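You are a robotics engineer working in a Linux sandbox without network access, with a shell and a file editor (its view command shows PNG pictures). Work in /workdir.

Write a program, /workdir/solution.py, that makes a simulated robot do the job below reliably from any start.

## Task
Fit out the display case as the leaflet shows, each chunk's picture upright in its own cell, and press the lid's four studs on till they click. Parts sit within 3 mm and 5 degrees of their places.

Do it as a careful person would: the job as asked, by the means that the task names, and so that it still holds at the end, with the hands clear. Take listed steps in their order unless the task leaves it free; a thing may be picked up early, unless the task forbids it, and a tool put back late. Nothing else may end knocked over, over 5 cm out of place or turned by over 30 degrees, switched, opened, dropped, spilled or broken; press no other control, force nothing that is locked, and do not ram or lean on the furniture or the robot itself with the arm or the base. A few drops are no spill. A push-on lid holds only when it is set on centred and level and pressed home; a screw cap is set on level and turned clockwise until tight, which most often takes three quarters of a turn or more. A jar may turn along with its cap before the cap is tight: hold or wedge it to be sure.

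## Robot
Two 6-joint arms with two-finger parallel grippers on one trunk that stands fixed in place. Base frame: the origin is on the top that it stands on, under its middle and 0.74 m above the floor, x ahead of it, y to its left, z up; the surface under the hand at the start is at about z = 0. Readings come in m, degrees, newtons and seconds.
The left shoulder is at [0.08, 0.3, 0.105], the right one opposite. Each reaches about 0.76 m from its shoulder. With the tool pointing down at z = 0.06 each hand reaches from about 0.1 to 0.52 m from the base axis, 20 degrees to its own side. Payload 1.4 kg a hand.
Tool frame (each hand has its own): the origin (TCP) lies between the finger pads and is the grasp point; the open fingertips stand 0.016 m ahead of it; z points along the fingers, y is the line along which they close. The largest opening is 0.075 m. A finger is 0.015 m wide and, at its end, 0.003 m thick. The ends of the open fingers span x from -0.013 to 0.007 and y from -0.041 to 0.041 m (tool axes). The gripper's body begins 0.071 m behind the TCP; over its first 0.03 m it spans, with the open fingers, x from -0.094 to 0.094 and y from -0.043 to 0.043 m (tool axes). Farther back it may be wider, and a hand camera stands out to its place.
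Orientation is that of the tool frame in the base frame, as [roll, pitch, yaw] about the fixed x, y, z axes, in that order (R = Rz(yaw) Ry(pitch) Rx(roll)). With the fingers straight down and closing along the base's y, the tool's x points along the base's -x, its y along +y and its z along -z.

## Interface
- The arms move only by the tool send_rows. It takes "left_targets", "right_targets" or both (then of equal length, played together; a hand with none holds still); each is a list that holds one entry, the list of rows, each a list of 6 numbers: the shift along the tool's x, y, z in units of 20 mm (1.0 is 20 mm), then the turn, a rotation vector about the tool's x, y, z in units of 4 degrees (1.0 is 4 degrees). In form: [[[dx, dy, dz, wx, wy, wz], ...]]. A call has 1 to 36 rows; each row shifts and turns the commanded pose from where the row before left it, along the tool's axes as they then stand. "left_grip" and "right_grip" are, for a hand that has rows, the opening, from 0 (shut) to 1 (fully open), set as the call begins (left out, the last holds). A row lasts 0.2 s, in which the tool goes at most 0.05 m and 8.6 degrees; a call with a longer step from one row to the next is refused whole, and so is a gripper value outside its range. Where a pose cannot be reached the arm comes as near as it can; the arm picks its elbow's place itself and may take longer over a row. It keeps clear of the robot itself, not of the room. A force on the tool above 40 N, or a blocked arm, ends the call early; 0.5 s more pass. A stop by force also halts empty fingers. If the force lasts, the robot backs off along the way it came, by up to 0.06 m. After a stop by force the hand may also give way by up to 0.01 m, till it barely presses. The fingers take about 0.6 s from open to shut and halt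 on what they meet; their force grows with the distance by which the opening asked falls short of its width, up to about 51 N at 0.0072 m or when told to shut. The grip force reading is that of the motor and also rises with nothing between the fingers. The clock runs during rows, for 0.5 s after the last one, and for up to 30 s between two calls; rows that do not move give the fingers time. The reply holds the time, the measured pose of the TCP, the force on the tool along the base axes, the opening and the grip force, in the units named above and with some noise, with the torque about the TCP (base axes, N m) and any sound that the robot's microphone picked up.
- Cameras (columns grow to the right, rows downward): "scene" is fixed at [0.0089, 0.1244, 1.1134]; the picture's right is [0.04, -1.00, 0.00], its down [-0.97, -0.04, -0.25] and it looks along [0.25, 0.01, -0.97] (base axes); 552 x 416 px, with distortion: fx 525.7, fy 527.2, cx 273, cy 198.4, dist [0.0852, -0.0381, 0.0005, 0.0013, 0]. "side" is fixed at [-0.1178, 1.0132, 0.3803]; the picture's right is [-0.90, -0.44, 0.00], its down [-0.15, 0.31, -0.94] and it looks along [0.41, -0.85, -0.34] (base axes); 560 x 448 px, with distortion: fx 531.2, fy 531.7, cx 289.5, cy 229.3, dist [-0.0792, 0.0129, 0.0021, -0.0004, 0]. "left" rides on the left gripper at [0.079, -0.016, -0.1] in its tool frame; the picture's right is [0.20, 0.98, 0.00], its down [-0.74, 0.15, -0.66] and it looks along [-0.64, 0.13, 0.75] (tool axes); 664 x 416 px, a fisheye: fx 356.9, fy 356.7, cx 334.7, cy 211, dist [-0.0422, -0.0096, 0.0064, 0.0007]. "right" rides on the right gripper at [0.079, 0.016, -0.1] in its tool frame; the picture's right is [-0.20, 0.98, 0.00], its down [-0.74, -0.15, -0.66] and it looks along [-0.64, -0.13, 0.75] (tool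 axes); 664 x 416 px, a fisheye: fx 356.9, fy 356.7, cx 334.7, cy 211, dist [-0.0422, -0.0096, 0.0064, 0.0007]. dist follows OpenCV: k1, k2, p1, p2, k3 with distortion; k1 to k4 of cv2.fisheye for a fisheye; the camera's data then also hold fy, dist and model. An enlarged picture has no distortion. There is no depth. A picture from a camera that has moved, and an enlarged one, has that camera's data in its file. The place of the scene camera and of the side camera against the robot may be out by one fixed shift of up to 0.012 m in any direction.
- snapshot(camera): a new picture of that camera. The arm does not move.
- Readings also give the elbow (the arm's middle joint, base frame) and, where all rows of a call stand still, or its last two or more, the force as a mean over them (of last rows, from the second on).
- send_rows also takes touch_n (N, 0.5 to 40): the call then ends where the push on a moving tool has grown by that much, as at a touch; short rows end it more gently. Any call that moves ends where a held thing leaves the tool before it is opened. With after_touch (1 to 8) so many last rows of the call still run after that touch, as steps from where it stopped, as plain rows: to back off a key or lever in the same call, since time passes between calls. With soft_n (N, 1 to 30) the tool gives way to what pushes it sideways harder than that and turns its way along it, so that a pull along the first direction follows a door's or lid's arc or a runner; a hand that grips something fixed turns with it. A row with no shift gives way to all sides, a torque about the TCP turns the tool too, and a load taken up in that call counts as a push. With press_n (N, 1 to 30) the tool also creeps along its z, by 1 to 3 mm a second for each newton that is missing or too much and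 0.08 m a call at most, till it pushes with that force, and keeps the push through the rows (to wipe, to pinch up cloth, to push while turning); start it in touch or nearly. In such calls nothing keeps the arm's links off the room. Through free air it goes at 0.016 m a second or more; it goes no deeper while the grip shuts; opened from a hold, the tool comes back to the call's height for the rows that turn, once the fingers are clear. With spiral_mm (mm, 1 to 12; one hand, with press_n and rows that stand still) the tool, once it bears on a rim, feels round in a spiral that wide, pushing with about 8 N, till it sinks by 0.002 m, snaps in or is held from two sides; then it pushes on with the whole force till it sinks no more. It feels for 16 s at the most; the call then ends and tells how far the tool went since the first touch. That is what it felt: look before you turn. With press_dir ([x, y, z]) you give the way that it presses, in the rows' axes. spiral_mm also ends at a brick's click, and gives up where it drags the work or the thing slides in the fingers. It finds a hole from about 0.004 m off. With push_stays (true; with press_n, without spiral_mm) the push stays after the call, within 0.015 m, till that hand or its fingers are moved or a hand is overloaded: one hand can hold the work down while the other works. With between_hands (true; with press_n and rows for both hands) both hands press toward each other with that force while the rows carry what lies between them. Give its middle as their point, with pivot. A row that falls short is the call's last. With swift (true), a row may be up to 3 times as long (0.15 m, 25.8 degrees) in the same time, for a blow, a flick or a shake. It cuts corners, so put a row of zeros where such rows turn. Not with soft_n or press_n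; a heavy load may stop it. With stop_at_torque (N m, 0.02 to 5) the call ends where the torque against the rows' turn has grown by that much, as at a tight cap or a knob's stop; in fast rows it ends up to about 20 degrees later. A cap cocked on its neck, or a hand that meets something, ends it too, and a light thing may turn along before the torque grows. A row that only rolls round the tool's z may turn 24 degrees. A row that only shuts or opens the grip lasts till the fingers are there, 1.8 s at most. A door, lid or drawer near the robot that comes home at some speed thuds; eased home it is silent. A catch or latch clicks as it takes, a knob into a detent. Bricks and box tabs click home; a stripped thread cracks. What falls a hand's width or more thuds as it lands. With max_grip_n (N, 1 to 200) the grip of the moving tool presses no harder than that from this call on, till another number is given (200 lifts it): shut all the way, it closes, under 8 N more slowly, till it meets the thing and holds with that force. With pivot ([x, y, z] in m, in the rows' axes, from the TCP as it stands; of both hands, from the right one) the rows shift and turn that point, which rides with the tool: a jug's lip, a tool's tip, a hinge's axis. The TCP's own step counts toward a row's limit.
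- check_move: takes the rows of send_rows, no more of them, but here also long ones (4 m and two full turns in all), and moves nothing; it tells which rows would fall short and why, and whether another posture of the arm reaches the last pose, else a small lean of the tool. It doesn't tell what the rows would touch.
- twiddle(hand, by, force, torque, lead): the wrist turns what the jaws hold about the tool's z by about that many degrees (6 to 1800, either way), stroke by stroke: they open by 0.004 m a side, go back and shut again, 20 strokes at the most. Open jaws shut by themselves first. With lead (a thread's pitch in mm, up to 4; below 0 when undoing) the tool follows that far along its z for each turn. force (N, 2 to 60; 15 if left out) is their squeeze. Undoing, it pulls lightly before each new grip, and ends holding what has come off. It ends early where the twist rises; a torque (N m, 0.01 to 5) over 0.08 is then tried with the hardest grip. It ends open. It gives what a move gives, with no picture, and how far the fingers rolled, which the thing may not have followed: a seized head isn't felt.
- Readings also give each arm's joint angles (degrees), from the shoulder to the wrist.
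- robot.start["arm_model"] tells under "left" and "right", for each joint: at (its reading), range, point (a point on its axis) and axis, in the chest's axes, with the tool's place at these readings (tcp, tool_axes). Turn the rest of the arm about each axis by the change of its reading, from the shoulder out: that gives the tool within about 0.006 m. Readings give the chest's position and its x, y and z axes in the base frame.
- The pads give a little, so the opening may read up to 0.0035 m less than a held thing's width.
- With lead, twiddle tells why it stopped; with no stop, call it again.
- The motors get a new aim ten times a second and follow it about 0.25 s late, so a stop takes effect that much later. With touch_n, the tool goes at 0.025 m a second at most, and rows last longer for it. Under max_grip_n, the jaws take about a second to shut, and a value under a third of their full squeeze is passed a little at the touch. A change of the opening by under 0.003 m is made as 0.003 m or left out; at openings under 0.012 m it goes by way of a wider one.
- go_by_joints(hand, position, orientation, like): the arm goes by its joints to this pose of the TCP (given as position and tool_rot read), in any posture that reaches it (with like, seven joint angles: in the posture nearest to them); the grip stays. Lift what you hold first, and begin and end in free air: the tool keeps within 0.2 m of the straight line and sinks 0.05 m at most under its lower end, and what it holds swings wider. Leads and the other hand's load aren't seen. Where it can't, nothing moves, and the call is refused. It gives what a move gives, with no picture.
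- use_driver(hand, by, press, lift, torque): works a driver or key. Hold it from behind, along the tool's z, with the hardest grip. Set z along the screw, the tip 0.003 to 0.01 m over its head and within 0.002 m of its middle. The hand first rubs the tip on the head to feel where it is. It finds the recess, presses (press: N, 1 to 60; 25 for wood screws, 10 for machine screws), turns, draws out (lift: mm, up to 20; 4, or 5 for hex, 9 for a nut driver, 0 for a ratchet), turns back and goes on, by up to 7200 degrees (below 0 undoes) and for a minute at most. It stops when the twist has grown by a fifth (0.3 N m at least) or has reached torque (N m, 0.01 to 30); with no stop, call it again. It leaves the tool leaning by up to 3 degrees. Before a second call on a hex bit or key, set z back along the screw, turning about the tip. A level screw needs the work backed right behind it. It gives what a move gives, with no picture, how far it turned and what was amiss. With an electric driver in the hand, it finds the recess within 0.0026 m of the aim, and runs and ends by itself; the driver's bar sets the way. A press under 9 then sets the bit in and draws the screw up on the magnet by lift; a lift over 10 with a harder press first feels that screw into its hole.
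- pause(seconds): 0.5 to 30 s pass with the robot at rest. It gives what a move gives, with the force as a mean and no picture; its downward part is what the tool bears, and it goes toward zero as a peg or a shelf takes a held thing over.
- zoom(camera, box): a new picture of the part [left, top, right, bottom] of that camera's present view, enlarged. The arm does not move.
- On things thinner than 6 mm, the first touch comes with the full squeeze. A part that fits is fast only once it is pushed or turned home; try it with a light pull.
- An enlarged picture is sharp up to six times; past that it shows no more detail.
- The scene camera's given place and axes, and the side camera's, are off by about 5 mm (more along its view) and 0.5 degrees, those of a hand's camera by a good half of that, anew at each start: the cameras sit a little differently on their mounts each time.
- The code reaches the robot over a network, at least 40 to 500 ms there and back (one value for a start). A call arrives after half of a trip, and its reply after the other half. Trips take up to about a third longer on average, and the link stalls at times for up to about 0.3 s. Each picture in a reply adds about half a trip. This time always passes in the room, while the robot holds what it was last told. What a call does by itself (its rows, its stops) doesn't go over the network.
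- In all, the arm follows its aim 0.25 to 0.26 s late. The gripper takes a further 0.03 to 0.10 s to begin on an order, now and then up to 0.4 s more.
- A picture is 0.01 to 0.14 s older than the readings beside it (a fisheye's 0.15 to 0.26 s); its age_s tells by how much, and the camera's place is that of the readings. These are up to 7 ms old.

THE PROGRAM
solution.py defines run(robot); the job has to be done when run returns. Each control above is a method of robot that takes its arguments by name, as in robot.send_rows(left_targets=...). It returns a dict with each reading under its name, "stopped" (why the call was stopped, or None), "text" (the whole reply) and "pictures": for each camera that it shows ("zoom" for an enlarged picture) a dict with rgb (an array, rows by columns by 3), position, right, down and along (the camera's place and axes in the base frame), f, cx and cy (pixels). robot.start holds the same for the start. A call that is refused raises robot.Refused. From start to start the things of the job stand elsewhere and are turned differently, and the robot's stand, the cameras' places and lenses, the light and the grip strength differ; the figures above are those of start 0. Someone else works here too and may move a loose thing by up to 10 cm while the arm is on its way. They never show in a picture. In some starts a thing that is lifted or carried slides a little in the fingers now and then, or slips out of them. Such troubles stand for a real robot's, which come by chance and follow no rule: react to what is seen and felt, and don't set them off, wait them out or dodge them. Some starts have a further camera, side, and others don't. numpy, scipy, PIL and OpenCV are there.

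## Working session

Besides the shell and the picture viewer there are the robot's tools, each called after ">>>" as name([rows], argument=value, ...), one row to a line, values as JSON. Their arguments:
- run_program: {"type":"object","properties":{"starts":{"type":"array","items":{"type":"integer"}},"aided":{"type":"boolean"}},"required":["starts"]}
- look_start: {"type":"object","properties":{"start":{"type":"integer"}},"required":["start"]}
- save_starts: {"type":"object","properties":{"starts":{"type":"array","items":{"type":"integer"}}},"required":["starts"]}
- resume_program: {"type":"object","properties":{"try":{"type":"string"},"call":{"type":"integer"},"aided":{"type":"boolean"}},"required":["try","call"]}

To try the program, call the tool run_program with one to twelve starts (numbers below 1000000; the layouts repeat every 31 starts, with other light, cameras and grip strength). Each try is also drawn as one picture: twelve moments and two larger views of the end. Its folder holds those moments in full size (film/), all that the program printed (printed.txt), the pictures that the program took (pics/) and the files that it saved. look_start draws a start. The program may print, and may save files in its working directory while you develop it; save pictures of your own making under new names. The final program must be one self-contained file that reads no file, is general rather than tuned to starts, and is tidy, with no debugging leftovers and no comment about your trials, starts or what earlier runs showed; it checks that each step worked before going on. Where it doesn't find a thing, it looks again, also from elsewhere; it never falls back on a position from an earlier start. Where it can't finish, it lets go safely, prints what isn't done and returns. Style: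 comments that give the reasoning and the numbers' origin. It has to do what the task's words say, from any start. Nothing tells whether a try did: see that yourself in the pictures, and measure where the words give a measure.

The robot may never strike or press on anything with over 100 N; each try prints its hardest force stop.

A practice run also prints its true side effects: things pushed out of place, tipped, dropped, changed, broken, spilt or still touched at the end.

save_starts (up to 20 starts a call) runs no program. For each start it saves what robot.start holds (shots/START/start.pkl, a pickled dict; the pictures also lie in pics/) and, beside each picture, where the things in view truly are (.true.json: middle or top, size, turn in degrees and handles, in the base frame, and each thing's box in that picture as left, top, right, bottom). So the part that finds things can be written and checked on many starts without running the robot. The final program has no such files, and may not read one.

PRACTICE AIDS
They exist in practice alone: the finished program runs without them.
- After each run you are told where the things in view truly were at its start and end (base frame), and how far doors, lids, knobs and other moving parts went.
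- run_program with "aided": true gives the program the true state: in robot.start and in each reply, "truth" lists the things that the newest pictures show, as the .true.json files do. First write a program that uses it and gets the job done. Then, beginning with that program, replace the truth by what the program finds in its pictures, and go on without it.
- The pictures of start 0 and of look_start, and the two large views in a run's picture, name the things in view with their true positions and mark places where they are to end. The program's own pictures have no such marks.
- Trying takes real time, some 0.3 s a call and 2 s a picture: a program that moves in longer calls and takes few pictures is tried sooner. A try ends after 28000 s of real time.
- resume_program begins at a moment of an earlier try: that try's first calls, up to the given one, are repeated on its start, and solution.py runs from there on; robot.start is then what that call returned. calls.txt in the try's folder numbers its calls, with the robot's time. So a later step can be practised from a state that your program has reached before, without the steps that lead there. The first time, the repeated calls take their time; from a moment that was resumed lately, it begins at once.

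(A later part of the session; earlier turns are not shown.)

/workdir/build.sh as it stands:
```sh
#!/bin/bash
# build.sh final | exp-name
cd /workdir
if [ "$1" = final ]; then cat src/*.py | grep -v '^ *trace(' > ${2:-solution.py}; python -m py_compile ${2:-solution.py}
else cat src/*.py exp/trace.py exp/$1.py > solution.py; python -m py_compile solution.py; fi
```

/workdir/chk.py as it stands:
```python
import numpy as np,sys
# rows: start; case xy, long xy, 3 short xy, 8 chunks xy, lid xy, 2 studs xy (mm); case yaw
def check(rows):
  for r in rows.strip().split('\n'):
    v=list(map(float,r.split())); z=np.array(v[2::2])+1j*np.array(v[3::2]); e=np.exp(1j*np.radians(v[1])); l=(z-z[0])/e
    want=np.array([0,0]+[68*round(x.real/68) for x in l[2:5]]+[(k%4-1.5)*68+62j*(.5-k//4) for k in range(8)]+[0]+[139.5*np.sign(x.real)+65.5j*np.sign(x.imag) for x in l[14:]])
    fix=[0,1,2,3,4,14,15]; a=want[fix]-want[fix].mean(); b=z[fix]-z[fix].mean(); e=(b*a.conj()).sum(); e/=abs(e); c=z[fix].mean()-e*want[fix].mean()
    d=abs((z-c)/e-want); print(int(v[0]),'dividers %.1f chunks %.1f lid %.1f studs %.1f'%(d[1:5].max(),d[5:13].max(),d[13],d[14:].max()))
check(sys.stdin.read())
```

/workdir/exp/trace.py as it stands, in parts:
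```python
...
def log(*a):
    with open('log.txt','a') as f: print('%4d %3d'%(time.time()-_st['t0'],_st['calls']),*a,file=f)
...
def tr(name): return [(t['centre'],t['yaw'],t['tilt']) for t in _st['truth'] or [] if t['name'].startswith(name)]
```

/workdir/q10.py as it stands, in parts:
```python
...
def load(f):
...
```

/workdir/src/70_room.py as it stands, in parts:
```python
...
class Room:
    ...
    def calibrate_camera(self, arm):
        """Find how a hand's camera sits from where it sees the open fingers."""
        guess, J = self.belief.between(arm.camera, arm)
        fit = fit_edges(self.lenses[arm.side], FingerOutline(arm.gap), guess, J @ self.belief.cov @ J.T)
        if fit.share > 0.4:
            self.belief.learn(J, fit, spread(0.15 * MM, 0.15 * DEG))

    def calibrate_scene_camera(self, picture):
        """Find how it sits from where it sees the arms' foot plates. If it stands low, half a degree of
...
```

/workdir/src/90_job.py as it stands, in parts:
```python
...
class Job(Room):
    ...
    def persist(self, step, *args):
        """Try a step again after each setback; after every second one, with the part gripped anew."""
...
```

>>> run_program(starts=[205,206,207,208,209,210,211,212,213])

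```text
start 205: the program ran to its end; ended at 1092 s after 534 calls; force stops 0; side effects: none; picture: runs/084_start205/film.png
truly, at the start (base frame, m): display case middle [0.287, 0.152, 0.024], turned -171.0 degrees; long divider middle [0.399, 0.464, 0.019], turned -84.0 degrees; short divider middle [0.303, 0.453, 0.019], turned -84.0 degrees; short divider middle [0.335, 0.457, 0.019], turned -84.0 degrees; short divider middle [0.367, 0.46, 0.019], turned -84.0 degrees; red painted chunk middle [0.249, -0.258, 0.01], turned -32.0 degrees; yellow painted chunk middle [0.387, -0.187, 0.01], turned -72.0 degrees; blue painted chunk middle [0.132, -0.238, 0.01], turned 20.0 degrees; pink painted chunk middle [0.323, -0.242, 0.01], turned 67.0 degrees; green painted chunk middle [0.265, -0.034, 0.01], turned 143.0 degrees; black painted chunk middle [0.111, -0.078, 0.01], turned 50.0 degrees; orange painted chunk middle [0.092, -0.158, 0.01], turned -141.0 degrees; purple painted chunk middle [0.343, -0.032, 0.01], turned 16.0 degrees; clear lid middle [0.581, -0.206, 0.012], turned 72.0 degrees; press stud middle [0.454, 0.336, 0.008], turned -80.0 degrees; press stud middle [0.45, 0.376, 0.008], turned -70.0 degrees
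truly, at the end (base frame, m): display case middle [0.287, 0.153, 0.024], turned -171.0 degrees; long divider middle [0.287, 0.153, 0.022], turned 9.0 degrees; short divider middle [0.219, 0.142, 0.022], turned 99.0 degrees; short divider middle [0.354, 0.163, 0.022], turned 99.0 degrees; short divider middle [0.287, 0.153, 0.022], turned 99.0 degrees; red painted chunk middle [0.392, 0.139, 0.018], turned -171.0 degrees; yellow painted chunk middle [0.325, 0.128, 0.018], turned -171.0 degrees; blue painted chunk middle [0.258, 0.117, 0.018], turned -171.0 degrees; pink painted chunk middle [0.191, 0.106, 0.018], turned -171.0 degrees; green painted chunk middle [0.382, 0.199, 0.018], turned -171.0 degrees; black painted chunk middle [0.315, 0.188, 0.018], turned -172.0 degrees; orange painted chunk middle [0.248, 0.179, 0.018], turned -171.0 degrees; purple painted chunk middle [0.181, 0.168, 0.018], turned -171.0 degrees; clear lid middle [0.287, 0.152, 0.048], turned -171.0 degrees; press stud middle [0.159, 0.067, 0.048], turned -169.0 degrees; press stud middle [0.434, 0.11, 0.048], turned -76.0 degrees
The display case is fitted out and its studs have clicked.

start 206: the program ran to its end; ended at 1288 s after 581 calls; force stops 0; side effects: none; picture: runs/084_start206/film.png
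truly, at the start (base frame, m): display case middle [0.166, 0.024, 0.024], turned 98.0 degrees; long divider middle [0.402, 0.313, 0.019], turned -99.0 degrees; short divider middle [0.308, 0.329, 0.019], turned -99.0 degrees; short divider middle [0.339, 0.323, 0.019], turned -99.0 degrees; short divider middle [0.371, 0.318, 0.019], turned -99.0 degrees; red painted chunk middle [0.162, -0.358, 0.01], turned -157.0 degrees; yellow painted chunk middle [0.239, -0.29, 0.01], turned -58.0 degrees; blue painted chunk middle [0.318, -0.154, 0.01], turned -105.0 degrees; pink painted chunk middle [0.182, -0.434, 0.01], turned -156.0 degrees; green painted chunk middle [0.406, -0.342, 0.01], turned 18.0 degrees; black painted chunk middle [0.234, -0.199, 0.01], turned -124.0 degrees; orange painted chunk middle [0.309, -0.22, 0.01], turned 63.0 degrees; purple painted chunk middle [0.355, -0.277, 0.01], turned 88.0 degrees; clear lid middle [0.58, -0.367, 0.012], turned -63.0 degrees; press stud middle [0.619, 0.312, 0.008], turned 104.0 degrees; press stud middle [0.343, 0.136, 0.008], turned 108.0 degrees
truly, at the end (base frame, m): display case middle [0.167, 0.024, 0.024], turned 98.0 degrees; long divider middle [0.167, 0.024, 0.022], turned -82.0 degrees; short divider middle [0.158, 0.092, 0.022], turned -172.0 degrees; short divider middle [0.177, -0.043, 0.022], turned -172.0 degrees; short divider middle [0.167, 0.024, 0.022], turned -172.0 degrees; red painted chunk middle [0.151, -0.081, 0.018], turned 98.0 degrees; yellow painted chunk middle [0.142, -0.013, 0.018], turned 98.0 degrees; blue painted chunk middle [0.131, 0.053, 0.018], turned 98.0 degrees; pink painted chunk middle [0.122, 0.121, 0.018], turned 98.0 degrees; green painted chunk middle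 [0.212, -0.072, 0.018], turned 98.0 degrees; black painted chunk middle [0.202, -0.005, 0.018], turned 99.0 degrees; orange painted chunk middle [0.193, 0.062, 0.018], turned 98.0 degrees; purple painted chunk middle [0.183, 0.129, 0.018], turned 98.0 degrees; clear lid middle [0.167, 0.024, 0.048], turned 98.0 degrees; press stud middle [0.083, 0.152, 0.048], turned 142.0 degrees; press stud middle [0.122, -0.123, 0.048], turned 101.0 degrees
The display case is fitted out and its studs have clicked.

start 207: the program ran to its end; ended at 1007 s after 556 calls; force stops 0; side effects: none; picture: runs/084_start207/film.png
truly, at the start (base frame, m): display case middle [0.35, 0.204, 0.024], turned -92.0 degrees; long divider middle [0.393, 0.543, 0.019], turned -88.0 degrees; short divider middle [0.297, 0.539, 0.019], turned -88.0 degrees; short divider middle [0.329, 0.54, 0.019], turned -88.0 degrees; short divider middle [0.361, 0.542, 0.019], turned -88.0 degrees; red painted chunk middle [0.172, -0.129, 0.01], turned -131.0 degrees; yellow painted chunk middle [0.142, 0.211, 0.01], turned -62.0 degrees; blue painted chunk middle [0.288, -0.194, 0.01], turned -143.0 degrees; pink painted chunk middle [0.105, 0.088, 0.01], turned -15.0 degrees; green painted chunk middle [0.455, 0.019, 0.01], turned 158.0 degrees; black painted chunk middle [0.358, -0.122, 0.01], turned -55.0 degrees; orange painted chunk middle [0.293, -0.019, 0.01], turned -67.0 degrees; purple painted chunk middle [0.231, 0.253, 0.01], turned -163.0 degrees; clear lid middle [0.528, -0.184, 0.012], turned -114.0 degrees; press stud middle [0.197, 0.352, 0.008], turned -89.0 degrees; press stud middle [0.457, 0.424, 0.008], turned 108.0 degrees
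truly, at the end (base frame, m): display case middle [0.349, 0.204, 0.024], turned -92.0 degrees; long divider middle [0.349, 0.204, 0.022], turned -92.0 degrees; short divider middle [0.346, 0.136, 0.022], turned 178.0 degrees; short divider middle [0.351, 0.272, 0.022], turned 178.0 degrees; short divider middle [0.349, 0.204, 0.022], turned 178.0 degrees; red painted chunk middle [0.383, 0.305, 0.018], turned -92.0 degrees; yellow painted chunk middle [0.381, 0.236, 0.018], turned -92.0 degrees; blue painted chunk middle [0.378, 0.168, 0.018], turned -92.0 degrees; pink painted chunk middle [0.376, 0.101, 0.018], turned -92.0 degrees; green painted chunk middle [0.321, 0.307, 0.018], turned -92.0 degrees; black painted chunk middle [0.319, 0.239, 0.018], turned -92.0 degrees; orange painted chunk middle [0.317, 0.17, 0.018], turned -92.0 degrees; purple painted chunk middle [0.313, 0.102, 0.018], turned -92.0 degrees; clear lid middle [0.348, 0.204, 0.048], turned -92.0 degrees; press stud middle [0.279, 0.067, 0.048], turned 179.0 degrees; press stud middle [0.419, 0.34, 0.048], turned -163.0 degrees
The display case is fitted out and its studs have clicked.

start 208: the program ran to its end; ended at 1938 s after 791 calls; force stops 0; side effects: none; picture: runs/084_start208/film.png
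truly, at the start (base frame, m): display case middle [0.233, -0.118, 0.024], turned 107.0 degrees; long divider middle [0.32, 0.235, 0.019], turned -90.0 degrees; short divider middle [0.224, 0.235, 0.019], turned -90.0 degrees; short divider middle [0.256, 0.235, 0.019], turned -90.0 degrees; short divider middle [0.288, 0.235, 0.019], turned -90.0 degrees; red painted chunk middle [0.319, -0.649, 0.01], turned -67.0 degrees; yellow painted chunk middle [0.169, -0.488, 0.01], turned 144.0 degrees; blue painted chunk middle [0.187, -0.642, 0.01], turned -128.0 degrees; pink painted chunk middle [0.3, -0.463, 0.01], turned 2.0 degrees; green painted chunk middle [0.52, -0.304, 0.01], turned -99.0 degrees; black painted chunk middle [0.403, -0.263, 0.01], turned -121.0 degrees; orange painted chunk middle [0.323, -0.4, 0.01], turned 0.0 degrees; purple painted chunk middle [0.407, -0.1, 0.01], turned -45.0 degrees; clear lid middle [0.506, -0.544, 0.012], turned 122.0 degrees; press stud middle [0.087, 0.103, 0.008], turned 179.0 degrees; press stud middle [0.577, 0.275, 0.008], turned -14.0 degrees
truly, at the end (base frame, m): display case middle [0.226, -0.096, 0.024], turned 106.0 degrees; long divider middle [0.226, -0.095, 0.022], turned -74.0 degrees; short divider middle [0.207, -0.03, 0.022], turned -164.0 degrees; short divider middle [0.246, -0.16, 0.022], turned -164.0 degrees; short divider middle [0.226, -0.095, 0.022], turned -164.0 degrees; red painted chunk middle [0.226, -0.202, 0.018], turned 106.0 degrees; yellow painted chunk middle [0.206, -0.137, 0.018], turned 107.0 degrees; blue painted chunk middle [0.187, -0.071, 0.018], turned 106.0 degrees; pink painted chunk middle [0.167, -0.007, 0.018], turned 107.0 degrees; green painted chunk middle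 [0.285, -0.185, 0.018], turned 107.0 degrees; black painted chunk middle [0.265, -0.118, 0.018], turned 106.0 degrees; orange painted chunk middle [0.246, -0.054, 0.018], turned 107.0 degrees; purple painted chunk middle [0.226, 0.011, 0.018], turned 106.0 degrees; clear lid middle [0.226, -0.097, 0.048], turned 106.0 degrees; press stud middle [0.249, 0.056, 0.048], turned -120.0 degrees; press stud middle [0.203, -0.247, 0.048], turned 63.0 degrees
The display case is fitted out and its studs have clicked.

start 209: the program ran to its end; ended at 1058 s after 586 calls; force stops 0; side effects: none; picture: runs/084_start209/film.png
truly, at the start (base frame, m): display case middle [0.351, 0.188, 0.024], turned -90.0 degrees; long divider middle [0.312, 0.588, 0.019], turned -61.0 degrees; short divider middle [0.228, 0.541, 0.019], turned -61.0 degrees; short divider middle [0.256, 0.556, 0.019], turned -61.0 degrees; short divider middle [0.284, 0.572, 0.019], turned -61.0 degrees; red painted chunk middle [0.243, -0.008, 0.01], turned 18.0 degrees; yellow painted chunk middle [0.23, 0.2, 0.01], turned 135.0 degrees; blue painted chunk middle [0.241, -0.124, 0.01], turned 138.0 degrees; pink painted chunk middle [0.097, -0.01, 0.01], turned 104.0 degrees; green painted chunk middle [0.32, -0.322, 0.01], turned -32.0 degrees; black painted chunk middle [0.264, -0.289, 0.01], turned 91.0 degrees; orange painted chunk middle [0.305, -0.047, 0.01], turned -95.0 degrees; purple painted chunk middle [0.478, 0.165, 0.01], turned -127.0 degrees; clear lid middle [0.536, -0.155, 0.012], turned -68.0 degrees; press stud middle [0.158, 0.344, 0.008], turned -76.0 degrees; press stud middle [0.435, 0.372, 0.008], turned 71.0 degrees
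truly, at the end (base frame, m): display case middle [0.35, 0.188, 0.024], turned -90.0 degrees; long divider middle [0.35, 0.188, 0.022], turned -90.0 degrees; short divider middle [0.35, 0.12, 0.022], turned -180.0 degrees; short divider middle [0.349, 0.255, 0.022], turned -180.0 degrees; short divider middle [0.35, 0.188, 0.022], turned -180.0 degrees; red painted chunk middle [0.381, 0.29, 0.018], turned -90.0 degrees; yellow painted chunk middle [0.381, 0.221, 0.018], turned -90.0 degrees; blue painted chunk middle [0.38, 0.154, 0.018], turned -90.0 degrees; pink painted chunk middle [0.381, 0.087, 0.018], turned -90.0 degrees; green painted chunk middle [0.318, 0.289, 0.018], turned -90.0 degrees; black painted chunk middle [0.319, 0.222, 0.018], turned -89.0 degrees; orange painted chunk middle [0.319, 0.153, 0.018], turned -90.0 degrees; purple painted chunk middle [0.318, 0.086, 0.018], turned -89.0 degrees; clear lid middle [0.35, 0.188, 0.048], turned 90.0 degrees; press stud middle [0.286, 0.048, 0.048], turned -166.0 degrees; press stud middle [0.284, 0.326, 0.048], turned -94.0 degrees
The display case is fitted out and its studs have clicked.

start 210: the program ran to its end; ended at 1177 s after 568 calls; force stops 0; side effects: none; picture: runs/084_start210/film.png
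truly, at the start (base frame, m): display case middle [0.333, -0.023, 0.024], turned 99.0 degrees; long divider middle [0.371, 0.352, 0.019], turned -88.0 degrees; short divider middle [0.275, 0.349, 0.019], turned -88.0 degrees; short divider middle [0.307, 0.35, 0.019], turned -88.0 degrees; short divider middle [0.339, 0.351, 0.019], turned -88.0 degrees; red painted chunk middle [0.49, -0.141, 0.01], turned 46.0 degrees; yellow painted chunk middle [0.376, -0.223, 0.01], turned 151.0 degrees; blue painted chunk middle [0.318, -0.421, 0.01], turned -19.0 degrees; pink painted chunk middle [0.176, -0.061, 0.01], turned 156.0 degrees; green painted chunk middle [0.17, -0.219, 0.01], turned 119.0 degrees; black painted chunk middle [0.261, -0.528, 0.01], turned 112.0 degrees; orange painted chunk middle [0.391, -0.565, 0.01], turned -131.0 degrees; purple painted chunk middle [0.211, -0.384, 0.01], turned -154.0 degrees; clear lid middle [0.509, -0.366, 0.012], turned 84.0 degrees; press stud middle [0.084, 0.091, 0.008], turned 161.0 degrees; press stud middle [0.255, 0.228, 0.008], turned -10.0 degrees
truly, at the end (base frame, m): display case middle [0.334, -0.023, 0.024], turned 99.0 degrees; long divider middle [0.334, -0.023, 0.022], turned -81.0 degrees; short divider middle [0.323, 0.044, 0.022], turned 9.0 degrees; short divider middle [0.345, -0.091, 0.022], turned 9.0 degrees; short divider middle [0.334, -0.023, 0.022], turned 9.0 degrees; red painted chunk middle [0.32, -0.128, 0.018], turned 99.0 degrees; yellow painted chunk middle [0.309, -0.062, 0.018], turned 99.0 degrees; blue painted chunk middle [0.297, 0.005, 0.018], turned 99.0 degrees; pink painted chunk middle [0.287, 0.072, 0.018], turned 100.0 degrees; green painted chunk middle [0.38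, -0.12, 0.018], turned 99.0 degrees; black painted chunk middle [0.368, -0.052, 0.018], turned 99.0 degrees; orange painted chunk middle [0.359, 0.015, 0.018], turned 99.0 degrees; purple painted chunk middle [0.348, 0.082, 0.018], turned 99.0 degrees; clear lid middle [0.334, -0.024, 0.048], turned -81.0 degrees; press stud middle [0.42, -0.15, 0.048], turned -55.0 degrees; press stud middle [0.248, 0.104, 0.048], turned 89.0 degrees
The display case is fitted out and its studs have clicked.

start 211: the program ran to its end; ended at 1238 s after 521 calls; force stops 0; side effects: none; picture: runs/084_start211/film.png
truly, at the start (base frame, m): display case middle [0.359, 0.214, 0.024], turned -95.0 degrees; long divider middle [0.262, 0.529, 0.019], turned -106.0 degrees; short divider middle [0.169, 0.555, 0.019], turned -106.0 degrees; short divider middle [0.2, 0.547, 0.019], turned -106.0 degrees; short divider middle [0.231, 0.538, 0.019], turned -106.0 degrees; red painted chunk middle [0.141, -0.176, 0.01], turned 51.0 degrees; yellow painted chunk middle [0.206, 0.145, 0.01], turned 113.0 degrees; blue painted chunk middle [0.211, -0.2, 0.01], turned -79.0 degrees; pink painted chunk middle [0.093, 0.005, 0.01], turned 0.0 degrees; green painted chunk middle [0.259, -0.033, 0.01], turned 44.0 degrees; black painted chunk middle [0.315, -0.107, 0.01], turned 78.0 degrees; orange painted chunk middle [0.184, -0.276, 0.01], turned -27.0 degrees; purple painted chunk middle [0.229, -0.094, 0.01], turned -145.0 degrees; clear lid middle [0.468, -0.124, 0.012], turned -81.0 degrees; press stud middle [0.634, 0.599, 0.008], turned -45.0 degrees; press stud middle [0.501, 0.328, 0.008], turned -156.0 degrees
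truly, at the end (base frame, m): display case middle [0.359, 0.214, 0.024], turned -95.0 degrees; long divider middle [0.359, 0.214, 0.022], turned -95.0 degrees; short divider middle [0.352, 0.147, 0.022], turned 175.0 degrees; short divider middle [0.365, 0.281, 0.022], turned 175.0 degrees; short divider middle [0.359, 0.214, 0.022], turned 175.0 degrees; red painted chunk middle [0.399, 0.313, 0.018], turned -96.0 degrees; yellow painted chunk middle [0.393, 0.245, 0.018], turned -95.0 degrees; blue painted chunk middle [0.386, 0.178, 0.018], turned -95.0 degrees; pink painted chunk middle [0.38, 0.11, 0.018], turned -95.0 degrees; green painted chunk middle [0.338, 0.318, 0.018], turned -95.0 degrees; black painted chunk middle [0.331, 0.25, 0.018], turned -95.0 degrees; orange painted chunk middle [0.325, 0.184, 0.018], turned -95.0 degrees; purple painted chunk middle [0.317, 0.116, 0.018], turned -95.0 degrees; clear lid middle [0.358, 0.215, 0.048], turned 85.0 degrees; press stud middle [0.281, 0.082, 0.048], turned -140.0 degrees; press stud middle [0.411, 0.07, 0.048], turned 168.0 degrees
The display case is fitted out and its studs have clicked.

start 212: the program ran to its end; ended at 1267 s after 573 calls; force stops 0; side effects: none; picture: runs/084_start212/film.png
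truly, at the start (base frame, m): display case middle [0.301, 0.147, 0.024], turned -1.0 degrees; long divider middle [0.384, 0.382, 0.019], turned -113.0 degrees; short divider middle [0.295, 0.419, 0.019], turned -113.0 degrees; short divider middle [0.325, 0.407, 0.019], turned -113.0 degrees; short divider middle [0.354, 0.395, 0.019], turned -113.0 degrees; red painted chunk middle [0.307, -0.077, 0.01], turned -103.0 degrees; yellow painted chunk middle [0.221, -0.145, 0.01], turned -152.0 degrees; blue painted chunk middle [0.347, -0.229, 0.01], turned -176.0 degrees; pink painted chunk middle [0.299, 0.001, 0.01], turned -156.0 degrees; green painted chunk middle [0.171, -0.251, 0.01], turned 22.0 degrees; black painted chunk middle [0.29, -0.259, 0.01], turned 164.0 degrees; orange painted chunk middle [0.236, -0.036, 0.01], turned 98.0 degrees; purple painted chunk middle [0.152, -0.048, 0.01], turned 132.0 degrees; clear lid middle [0.546, -0.068, 0.012], turned 11.0 degrees; press stud middle [0.264, 0.561, 0.008], turned -77.0 degrees; press stud middle [0.28, 0.297, 0.008], turned 129.0 degrees
truly, at the end (base frame, m): display case middle [0.301, 0.147, 0.024], turned -1.0 degrees; long divider middle [0.301, 0.147, 0.022], turned 179.0 degrees; short divider middle [0.369, 0.146, 0.022], turned 89.0 degrees; short divider middle [0.233, 0.149, 0.022], turned 89.0 degrees; short divider middle [0.301, 0.148, 0.022], turned 89.0 degrees; red painted chunk middle [0.2, 0.181, 0.018], turned -2.0 degrees; yellow painted chunk middle [0.268, 0.18, 0.018], turned -1.0 degrees; blue painted chunk middle [0.336, 0.177, 0.018], turned -1.0 degrees; pink painted chunk middle [0.404, 0.175, 0.018], turned -1.0 degrees; green painted chunk middle [0.199,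 0.119, 0.018], turned -2.0 degrees; black painted chunk middle [0.266, 0.117, 0.018], turned -2.0 degrees; orange painted chunk middle [0.334, 0.117, 0.018], turned -1.0 degrees; purple painted chunk middle [0.402, 0.114, 0.018], turned -2.0 degrees; clear lid middle [0.3, 0.146, 0.048], turned -1.0 degrees; press stud middle [0.164, 0.216, 0.048], turned -124.0 degrees; press stud middle [0.439, 0.079, 0.048], turned -158.0 degrees
The display case is fitted out and its studs have clicked.

start 213: the program ran to its end; ended at 1338 s after 674 calls; force stops 0; side effects: none; picture: runs/084_start213/film.png
truly, at the start (base frame, m): display case middle [0.306, 0.116, 0.024], turned 9.0 degrees; long divider middle [0.319, 0.394, 0.019], turned -73.0 degrees; short divider middle [0.227, 0.366, 0.019], turned -73.0 degrees; short divider middle [0.257, 0.375, 0.019], turned -73.0 degrees; short divider middle [0.288, 0.385, 0.019], turned -73.0 degrees; red painted chunk middle [0.252, -0.109, 0.01], turned 163.0 degrees; yellow painted chunk middle [0.398, -0.308, 0.01], turned -171.0 degrees; blue painted chunk middle [0.207, -0.034, 0.01], turned -84.0 degrees; pink painted chunk middle [0.438, -0.084, 0.01], turned -162.0 degrees; green painted chunk middle [0.084, -0.121, 0.01], turned -147.0 degrees; black painted chunk middle [0.156, -0.269, 0.01], turned 151.0 degrees; orange painted chunk middle [0.194, -0.205, 0.01], turned -105.0 degrees; purple painted chunk middle [0.346, -0.138, 0.01], turned 123.0 degrees; clear lid middle [0.56, -0.318, 0.012], turned -72.0 degrees; press stud middle [0.464, 0.607, 0.008], turned -94.0 degrees; press stud middle [0.389, 0.431, 0.008], turned 51.0 degrees
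truly, at the end (base frame, m): display case middle [0.306, 0.116, 0.024], turned 9.0 degrees; long divider middle [0.306, 0.116, 0.022], turned 9.0 degrees; short divider middle [0.373, 0.127, 0.022], turned -81.0 degrees; short divider middle [0.239, 0.106, 0.022], turned -81.0 degrees; short divider middle [0.306, 0.116, 0.022], turned -81.0 degrees; red painted chunk middle [0.2, 0.13, 0.018], turned 9.0 degrees; yellow painted chunk middle [0.266, 0.142, 0.018], turned 9.0 degrees; blue painted chunk middle [0.334, 0.152, 0.018], turned 9.0 degrees; pink painted chunk middle [0.401, 0.163, 0.018], turned 9.0 degrees; green painted chunk middle [0.21, 0.07, 0.018], turned 9.0 degrees; black painted chunk middle [0.277, 0.081, 0.018], turned 10.0 degrees; orange painted chunk middle [0.345, 0.09, 0.018], turned 9.0 degrees; purple painted chunk middle [0.411, 0.102, 0.018], turned 9.0 degrees; clear lid middle [0.305, 0.116, 0.048], turned 9.0 degrees; press stud middle [0.158, 0.158, 0.048], turned -146.0 degrees; press stud middle [0.432, 0.203, 0.048], turned 59.0 degrees
The display case is fitted out and its studs have clicked.
```

```bash
cd /workdir && python chk.py <<'E'
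205 -171 287 153 287 153 219 142 354 163 287 153 392 139 325 128 258 117 191 106 382 199 315 188 248 179 181 168 287 152 159 67 434 110
206 98 167 24 167 24 158 92 177 -43 167 24 151 -81 142 -13 131 53 122 121 212 -72 202 -5 193 62 183 129 167 24 83 152 122 -123
207 -92 349 204 349 204 346 136 351 272 349 204 383 305 381 236 378 168 376 101 321 307 319 239 317 170 313 102 348 204 279 67 419 340
208 106 226 -96 226 -95 207 -30 246 -160 226 -95 226 -202 206 -137 187 -71 167 -7 285 -185 265 -118 246 -54 226 11 226 -97 249 56 203 -247
209 -90 350 188 350 188 350 120 349 255 350 188 381 290 381 221 380 154 381 87 318 289 319 222 319 153 318 86 350 188 286 48 284 326
210 99 334 -23 334 -23 323 44 345 -91 334 -23 320 -128 309 -62 297 5 287 72 380 -120 368 -52 359 15 348 82 334 -24 420 -150 248 104
211 -95 359 214 359 214 352 147 365 281 359 214 399 313 393 245 386 178 380 110 338 318 331 250 325 184 317 116 358 215 281 82 411 70
212 -1 301 147 301 147 369 146 233 149 301 148 200 181 268 180 336 177 404 175 199 119 266 117 334 117 402 114 300 146 164 216 439 79
213 9 306 116 306 116 373 127 239 106 306 116 200 130 266 142 334 152 401 163 210 70 277 81 345 90 411 102 305 116 158 158 432 203
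E
cmp solution.py final_082.py && echo same; ls runs/084_start208/pics | wc -l; awk 'NR>1 && $2-p>12 {printf "%s@%d(+%d) ", $1,$2,$2-p} {p=$2}' runs/084_start208/calls.txt
```

```text
205 dividers 0.7 chunks 1.1 lid 1.0 studs 0.7
206 dividers 0.7 chunks 1.2 lid 0.3 studs 1.0
207 dividers 0.5 chunks 1.6 lid 0.9 studs 1.0
208 dividers 0.7 chunks 1.2 lid 1.7 studs 1.1
209 dividers 0.9 chunks 1.9 lid 0.3 studs 0.9
210 dividers 0.8 chunks 1.9 lid 0.9 studs 0.9
211 dividers 1.0 chunks 1.5 lid 1.1 studs 0.7
212 dividers 0.6 chunks 1.4 lid 1.8 studs 0.8
213 dividers 0.9 chunks 1.5 lid 0.9 studs 1.0
same
548
23@48(+26) 
```

View /workdir/runs/084_start208/film.png

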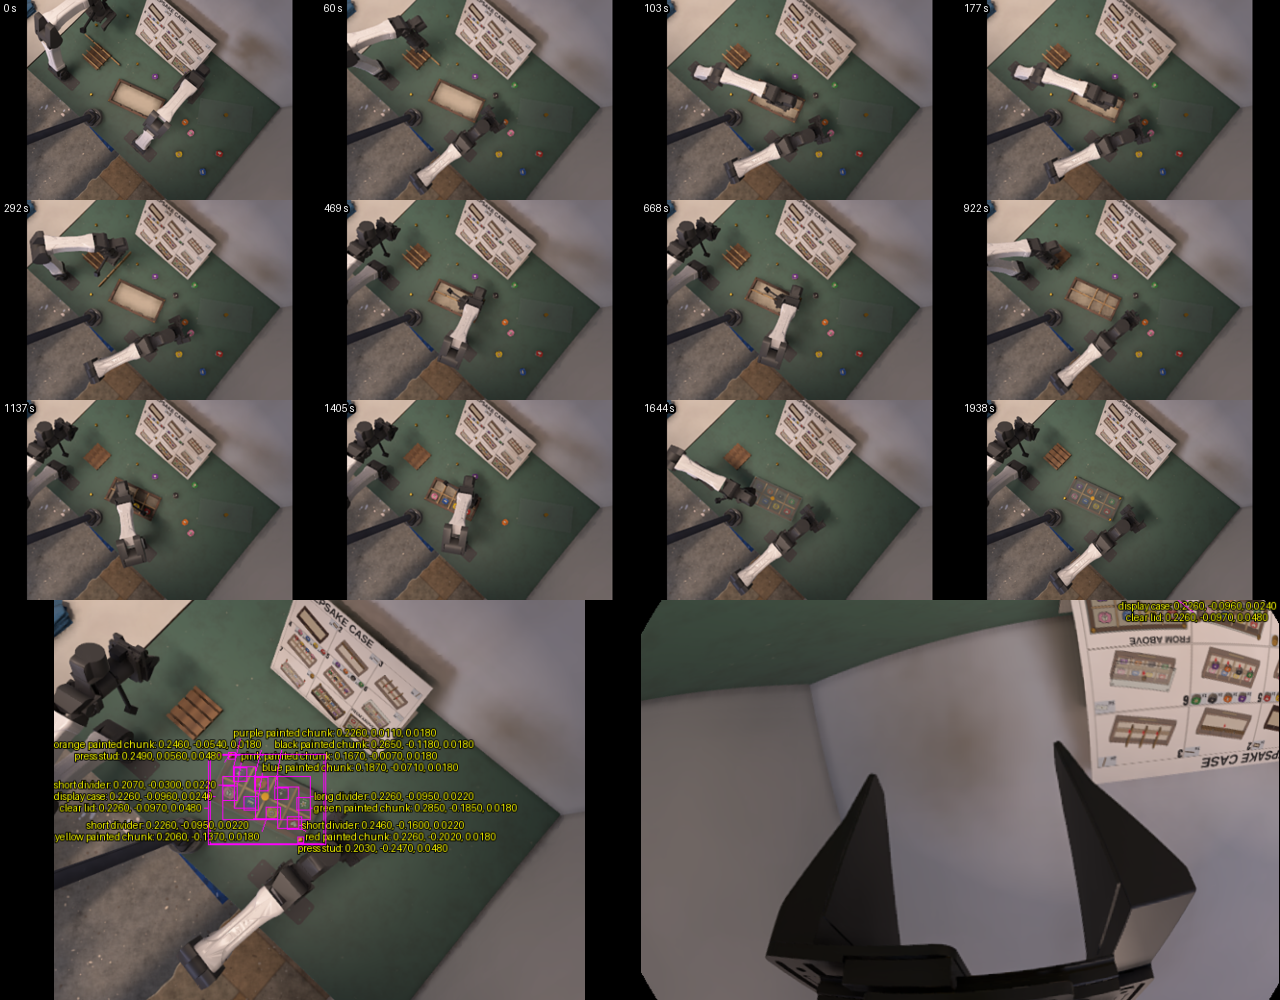

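```bash
cd /workdir && cat > exp/e22.py <<'E'
# dividers only
import traceback
def run(robot):
    try:
        job=Job(robot); job.calibrate_scene_camera(job.lenses['scene'])
        for arm in job.arms: job.calibrate_camera(arm)
        job.persist(job.survey); job.persist(job.find_front)
        sb=job.see_both
        def see(arm):
            sb(arm); log('CASE',tr('disp'),tr(arm.load.name[:4])[:1] if arm.load.name[0]=='l' else '')
        job.see_both=see
        for d in job.dividers: job.persist(job.install,d)
        log('DONE')
    except Exception: log(traceback.format_exc())
E
./build.sh e22
```

```text
(no output)
```

>>> run_program(starts=[208], aided=true)

```text
start 208: the program ran to its end; ended at 404 s after 153 calls; force stops 0; side effects: none; picture: runs/085_start208/film.png
truly, at the start (base frame, m): display case middle [0.233, -0.118, 0.024], turned 107.0 degrees; long divider middle [0.32, 0.235, 0.019], turned -90.0 degrees; short divider middle [0.224, 0.235, 0.019], turned -90.0 degrees; short divider middle [0.256, 0.235, 0.019], turned -90.0 degrees; short divider middle [0.288, 0.235, 0.019], turned -90.0 degrees; red painted chunk middle [0.319, -0.649, 0.01], turned -67.0 degrees; yellow painted chunk middle [0.169, -0.488, 0.01], turned 144.0 degrees; blue painted chunk middle [0.187, -0.642, 0.01], turned -128.0 degrees; pink painted chunk middle [0.3, -0.463, 0.01], turned 2.0 degrees; green painted chunk middle [0.52, -0.304, 0.01], turned -99.0 degrees; black painted chunk middle [0.403, -0.263, 0.01], turned -121.0 degrees; orange painted chunk middle [0.323, -0.4, 0.01], turned 0.0 degrees; purple painted chunk middle [0.407, -0.1, 0.01], turned -45.0 degrees; clear lid middle [0.506, -0.544, 0.012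], turned 122.0 degrees; press stud middle [0.087, 0.103, 0.008], turned 179.0 degrees; press stud middle [0.577, 0.275, 0.008], turned -14.0 degrees
truly, at the end (base frame, m): display case middle [0.233, -0.119, 0.024], turned 107.0 degrees; long divider middle [0.233, -0.118, 0.022], turned -73.0 degrees; short divider middle [0.214, -0.053, 0.022], turned -163.0 degrees; short divider middle [0.252, -0.184, 0.022], turned -163.0 degrees; short divider middle [0.233, -0.118, 0.022], turned -163.0 degrees; red painted chunk middle [0.319, -0.649, 0.01], turned -67.0 degrees; yellow painted chunk middle [0.169, -0.488, 0.01], turned 144.0 degrees; blue painted chunk middle [0.187, -0.642, 0.01], turned -128.0 degrees; pink painted chunk middle [0.3, -0.463, 0.01], turned 2.0 degrees; green painted chunk middle [0.52, -0.304, 0.01], turned -99.0 degrees; black painted chunk middle [0.403, -0.263, 0.01], turned -121.0 degrees; orange painted chunk middle [0.323, -0.4, 0.01], turned 0.0 degrees; purple painted chunk middle [0.407, -0.1, 0.01], turned -45.0 degrees; clear lid middle [0.506, -0.544, 0.012], turned 122.0 degrees; press stud middle [0.087, 0.103, 0.008], turned 179.0 degrees; press stud middle [0.577, 0.275, 0.008], turned -14.0 degrees
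```

```bash
cd /workdir && ./build.sh final && cmp solution.py final_082.py && echo same; grep -h "line up\|shallow\|after wiggle\|level\|SETBACK\|plan" runs/085_start208/log.txt | head -12 | cut -c1-130| sed 's/  */ /g'; sed -n '36,215p' runs/084_start208/calls.txt | awk '{printf "%s%s ", ($1%10==0? $1"@"int($2)":":""), substr($4,1,2)}'; python - <<'E'
import glob,cv2,numpy as np
F=[f for f in sorted(glob.glob('runs/084_start208/pics/*.png')) if 38<int(f.split('/')[-1][:3])<300 and ('left' in f or 'right' in f)]
print(len(F))
F=[F[int(k)] for k in np.linspace(0,len(F)-1,20)]
ims=[]
for f in F:
    im=cv2.resize(cv2.imread(f),(400,250),interpolation=cv2.INTER_AREA); im=(255*(im/255)**.7).astype('uint8'); cv2.putText(im,f.split('/')[-1][:5],(5,20),0,.6,(255,255,255),2); ims.append(im)
cv2.imwrite('v/p208.png',np.vstack([np.hstack(ims[k:k+4]) for k in range(0,20,4)]))
E
```

```text
same
 45 24 plan long divider at [0.32 0.24 0. ] taking 0.46 direct 0.70 left tilt 15 None
 71 38 line up [-1.68 3.91 31.52 0.68 0.7 0.63] 5.427129492414115
 76 40 line up [ 0.91 -0.4 35.87 0.33 -0.18 -0.14] 0.91500879734846
 90 42 shallow [ 0.22 0.3 18.66 0.23 0.85 0.11]
 96 44 after wiggle [ 0.05 0.48 -0.64 0.31 0.49 0.06]
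 104 49 plan short divider 1 at [0.3 0.24 0. ] taking 0.00 direct 3.20 left tilt 0 [0.22 0.11]
 130 65 plan short divider 1 at [0.22 0.1 0. ] taking 0.07 direct 0.10 right tilt 5 None
 155 78 line up [-1.16 -1.17 33.34 0.01 0.75 -0.47] 1.6997838205343014
 160 80 line up [ 0.51 0.39 33.7 0.17 0.05 -0.01] 0.5384952140620319
 175 82 shallow [-0.29 0.63 19.43 -0.11 0.38 -0.19]
 181 84 after wiggle [ 1. 0.09 3.46 -0.2 -0.2 0.05]
 189 89 plan short divider 2 at [0.26 0.24 0. ] taking 0.00 direct 3.03 left tilt 0 [0.22 0.11]
sn se sn se 40@89:sn se sn se se se sn se se sn 50@125:se se se se se se se sn se sn 60@154:se se se sn se se se se se se 70@184:se sn se sn se sn se se se sn 80@217:se se se se se se se sn se sn 90@246:se se se sn se se se se se se 100@277:se sn se se se se se sn se se 110@303:sn se sn se se se se se se sn 120@331:se sn se sn se se se sn se se 130@363:se se se se se sn se sn se se 140@400:se sn se se se se se se se sn 150@421:se sn se se se sn se se se se 160@454:se se se sn se se se sn se se 170@487:se se se se se se se sn se sn 180@510:se sn se se se sn se se se se 190@542:se se se sn se sn se se se sn 200@576:se se se se se se se sn se se 210@611:se sn se se se se 51
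```

View /workdir/v/p208.png

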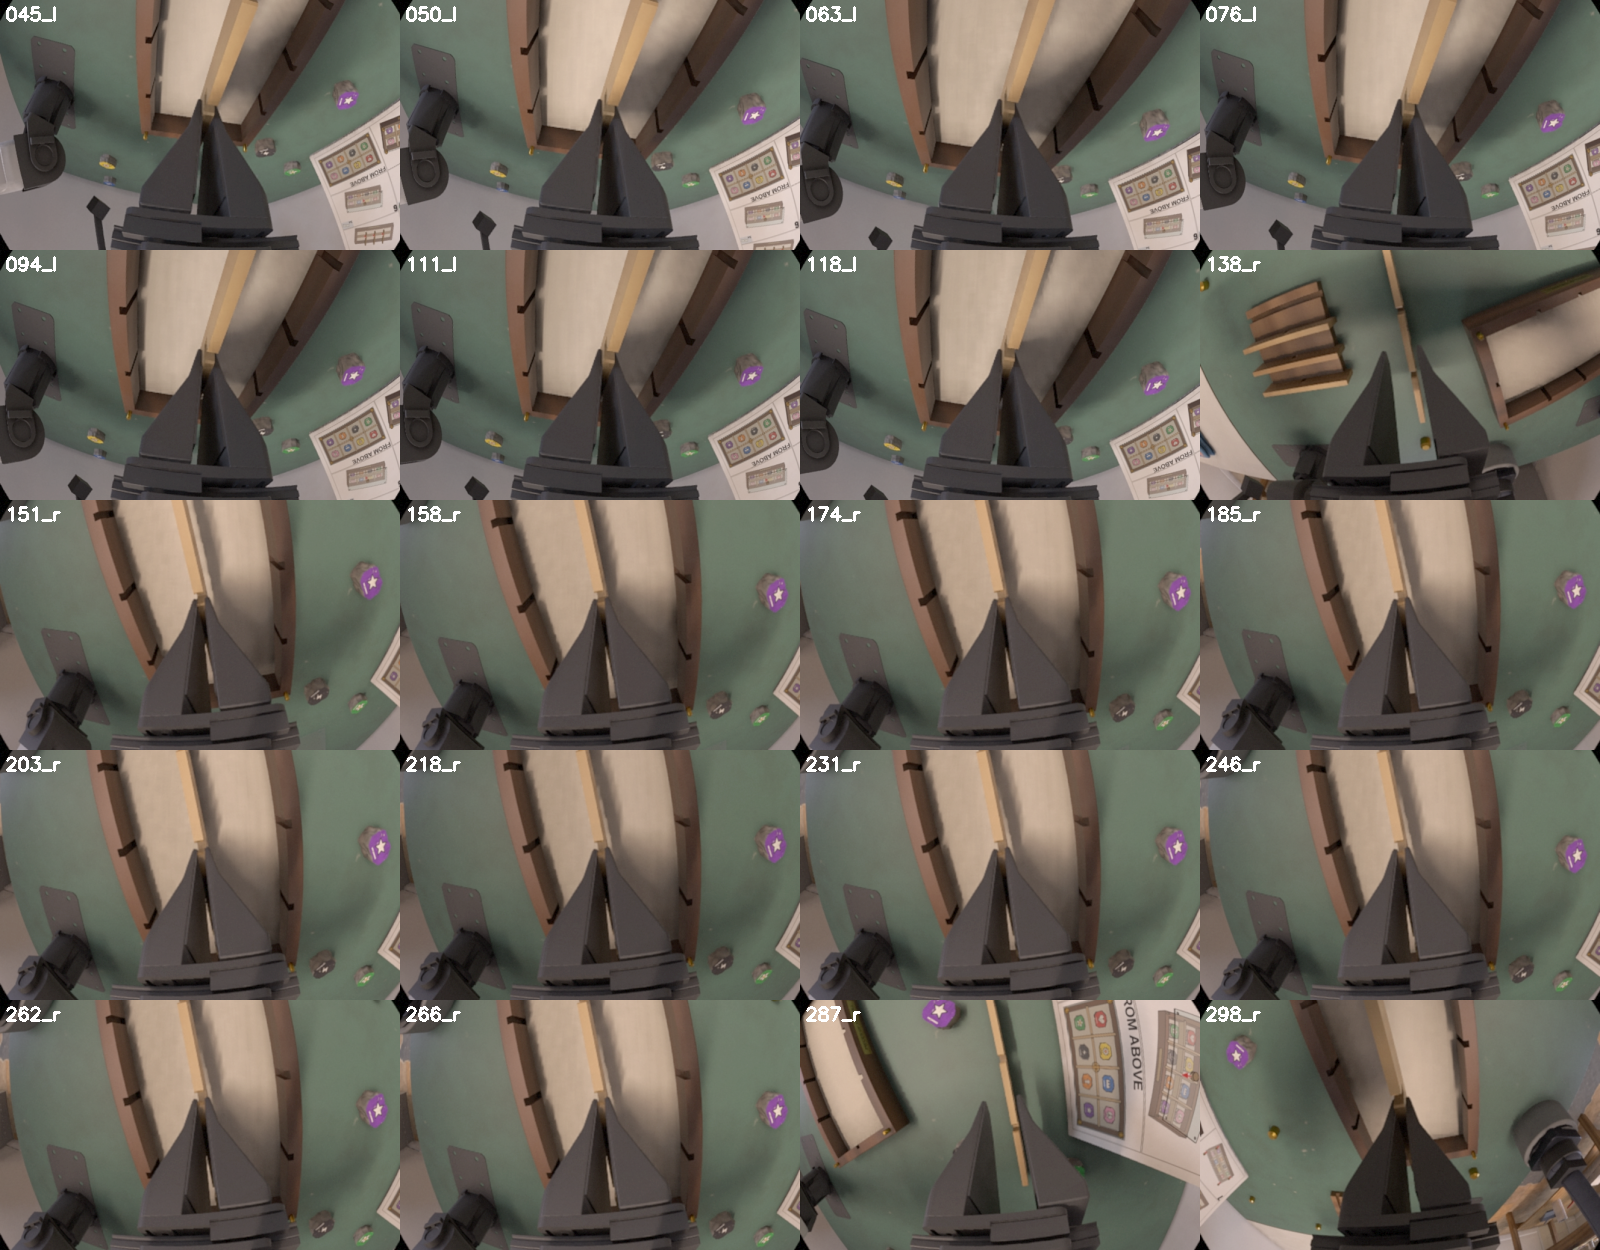

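```bash
cd /workdir && cat > solution.py <<'E'
import numpy as np
def run(robot):
    T = robot.snapshot(camera="scene")["truth"] + robot.snapshot(camera="left")["truth"] + robot.snapshot(camera="right")["truth"]
    c = [t for t in T if t["name"].startswith("disp")][0]; d = [t for t in T if t["name"].startswith("long")][0]
    z = ((d["centre"][0] - c["centre"][0]) + 1j * (d["centre"][1] - c["centre"][1])) * np.exp(-1j * np.radians(c["yaw"])) * 1000
    print("REL", round(z.real, 1), round(z.imag, 1), d["centre"][2], d["yaw"], d["tilt"], "case", c["centre"], c["yaw"], c["tilt"])
E
```

```text
(no output)
```

>>> resume_program(try="084_start208", call=42, aided=true)

```text
start 208: the program ran to its end; ended at 97 s after 3 calls; force stops 0; side effects: case long is still touched; picture: runs/086_start208/film.png
truly, at the start (base frame, m): display case middle [0.233, -0.118, 0.024], turned 107.0 degrees; long divider middle [0.32, 0.235, 0.019], turned -90.0 degrees; short divider middle [0.224, 0.235, 0.019], turned -90.0 degrees; short divider middle [0.256, 0.235, 0.019], turned -90.0 degrees; short divider middle [0.288, 0.235, 0.019], turned -90.0 degrees; red painted chunk middle [0.319, -0.649, 0.01], turned -67.0 degrees; yellow painted chunk middle [0.169, -0.488, 0.01], turned 144.0 degrees; blue painted chunk middle [0.187, -0.642, 0.01], turned -128.0 degrees; pink painted chunk middle [0.3, -0.463, 0.01], turned 2.0 degrees; green painted chunk middle [0.52, -0.304, 0.01], turned -99.0 degrees; black painted chunk middle [0.403, -0.263, 0.01], turned -121.0 degrees; orange painted chunk middle [0.323, -0.4, 0.01], turned 0.0 degrees; purple painted chunk middle [0.407, -0.1, 0.01], turned -45.0 degrees; clear lid middle [0.506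, -0.544, 0.012], turned 122.0 degrees; press stud middle [0.087, 0.103, 0.008], turned 179.0 degrees; press stud middle [0.577, 0.275, 0.008], turned -14.0 degrees
truly, at the end (base frame, m): display case middle [0.233, -0.118, 0.024], turned 107.0 degrees; long divider middle [0.233, -0.119, 0.056], turned -73.0 degrees; short divider middle [0.224, 0.235, 0.019], turned -90.0 degrees; short divider middle [0.256, 0.235, 0.019], turned -90.0 degrees; short divider middle [0.288, 0.235, 0.019], turned -90.0 degrees; red painted chunk middle [0.319, -0.649, 0.01], turned -67.0 degrees; yellow painted chunk middle [0.169, -0.488, 0.01], turned 144.0 degrees; blue painted chunk middle [0.187, -0.642, 0.01], turned -128.0 degrees; pink painted chunk middle [0.3, -0.463, 0.01], turned 2.0 degrees; green painted chunk middle [0.52, -0.304, 0.01], turned -99.0 degrees; black painted chunk middle [0.403, -0.263, 0.01], turned -121.0 degrees; orange painted chunk middle [0.323, -0.4, 0.01], turned 0.0 degrees; purple painted chunk middle [0.407, -0.1, 0.01], turned -45.0 degrees; clear lid middle [0.506, -0.544, 0.012], turned 122.0 degrees; press stud middle [0.087, 0.103, 0.008], turned 179.0 degrees; press stud middle [0.577, 0.275, 0.008], turned -14.0 degrees
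REL -1.0 0.3 0.056 -73.0 0 case [0.233, -0.118, 0.024] 107.0 0
```

>>> resume_program(try="084_start208", call=44, aided=true)

```text
start 208: the program ran to its end; ended at 112 s after 3 calls; force stops 0; side effects: case long is still touched; picture: runs/087_start208/film.png
truly, at the start (base frame, m): display case middle [0.233, -0.118, 0.024], turned 107.0 degrees; long divider middle [0.32, 0.235, 0.019], turned -90.0 degrees; short divider middle [0.224, 0.235, 0.019], turned -90.0 degrees; short divider middle [0.256, 0.235, 0.019], turned -90.0 degrees; short divider middle [0.288, 0.235, 0.019], turned -90.0 degrees; red painted chunk middle [0.319, -0.649, 0.01], turned -67.0 degrees; yellow painted chunk middle [0.169, -0.488, 0.01], turned 144.0 degrees; blue painted chunk middle [0.187, -0.642, 0.01], turned -128.0 degrees; pink painted chunk middle [0.3, -0.463, 0.01], turned 2.0 degrees; green painted chunk middle [0.52, -0.304, 0.01], turned -99.0 degrees; black painted chunk middle [0.403, -0.263, 0.01], turned -121.0 degrees; orange painted chunk middle [0.323, -0.4, 0.01], turned 0.0 degrees; purple painted chunk middle [0.407, -0.1, 0.01], turned -45.0 degrees; clear lid middle [0.506, -0.544, 0.012], turned 122.0 degrees; press stud middle [0.087, 0.103, 0.008], turned 179.0 degrees; press stud middle [0.577, 0.275, 0.008], turned -14.0 degrees
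truly, at the end (base frame, m): display case middle [0.233, -0.118, 0.024], turned 107.0 degrees; long divider middle [0.233, -0.119, 0.043], turned -73.0 degrees; short divider middle [0.224, 0.235, 0.019], turned -90.0 degrees; short divider middle [0.256, 0.235, 0.019], turned -90.0 degrees; short divider middle [0.288, 0.235, 0.019], turned -90.0 degrees; red painted chunk middle [0.319, -0.649, 0.01], turned -67.0 degrees; yellow painted chunk middle [0.169, -0.488, 0.01], turned 144.0 degrees; blue painted chunk middle [0.187, -0.642, 0.01], turned -128.0 degrees; pink painted chunk middle [0.3, -0.463, 0.01], turned 2.0 degrees; green painted chunk middle [0.52, -0.304, 0.01], turned -99.0 degrees; black painted chunk middle [0.403, -0.263, 0.01], turned -121.0 degrees; orange painted chunk middle [0.323, -0.4, 0.01], turned 0.0 degrees; purple painted chunk middle [0.407, -0.1, 0.01], turned -45.0 degrees; clear lid middle [0.506, -0.544, 0.012], turned 122.0 degrees; press stud middle [0.087, 0.103, 0.008], turned 179.0 degrees; press stud middle [0.577, 0.275, 0.008], turned -14.0 degrees
REL -1.0 0.3 0.043 -73.0 2 case [0.233, -0.118, 0.024] 107.0 0
```

>>> resume_program(try="084_start208", call=89, aided=true)

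```text
start 208: the program ran to its end; ended at 240 s after 3 calls; force stops 0; side effects: case long is still touched; picture: runs/088_start208/film.png
truly, at the start (base frame, m): display case middle [0.233, -0.118, 0.024], turned 107.0 degrees; long divider middle [0.32, 0.235, 0.019], turned -90.0 degrees; short divider middle [0.224, 0.235, 0.019], turned -90.0 degrees; short divider middle [0.256, 0.235, 0.019], turned -90.0 degrees; short divider middle [0.288, 0.235, 0.019], turned -90.0 degrees; red painted chunk middle [0.319, -0.649, 0.01], turned -67.0 degrees; yellow painted chunk middle [0.169, -0.488, 0.01], turned 144.0 degrees; blue painted chunk middle [0.187, -0.642, 0.01], turned -128.0 degrees; pink painted chunk middle [0.3, -0.463, 0.01], turned 2.0 degrees; green painted chunk middle [0.52, -0.304, 0.01], turned -99.0 degrees; black painted chunk middle [0.403, -0.263, 0.01], turned -121.0 degrees; orange painted chunk middle [0.323, -0.4, 0.01], turned 0.0 degrees; purple painted chunk middle [0.407, -0.1, 0.01], turned -45.0 degrees; clear lid middle [0.506, -0.544, 0.012], turned 122.0 degrees; press stud middle [0.087, 0.103, 0.008], turned 179.0 degrees; press stud middle [0.577, 0.275, 0.008], turned -14.0 degrees
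truly, at the end (base frame, m): display case middle [0.233, -0.118, 0.024], turned 107.0 degrees; long divider middle [0.232, -0.12, 0.056], turned -73.0 degrees; short divider middle [0.224, 0.235, 0.019], turned -90.0 degrees; short divider middle [0.256, 0.235, 0.019], turned -90.0 degrees; short divider middle [0.288, 0.235, 0.019], turned -90.0 degrees; red painted chunk middle [0.319, -0.649, 0.01], turned -67.0 degrees; yellow painted chunk middle [0.169, -0.488, 0.01], turned 144.0 degrees; blue painted chunk middle [0.187, -0.642, 0.01], turned -128.0 degrees; pink painted chunk middle [0.3, -0.463, 0.01], turned 2.0 degrees; green painted chunk middle [0.52, -0.304, 0.01], turned -99.0 degrees; black painted chunk middle [0.403, -0.263, 0.01], turned -121.0 degrees; orange painted chunk middle [0.323, -0.4, 0.01], turned 0.0 degrees; purple painted chunk middle [0.407, -0.1, 0.01], turned -45.0 degrees; clear lid middle [0.506, -0.544, 0.012], turned 122.0 degrees; press stud middle [0.087, 0.103, 0.008], turned 179.0 degrees; press stud middle [0.577, 0.275, 0.008], turned -14.0 degrees
REL -1.6 1.5 0.056 -73.0 1 case [0.233, -0.118, 0.024] 107.0 0
```

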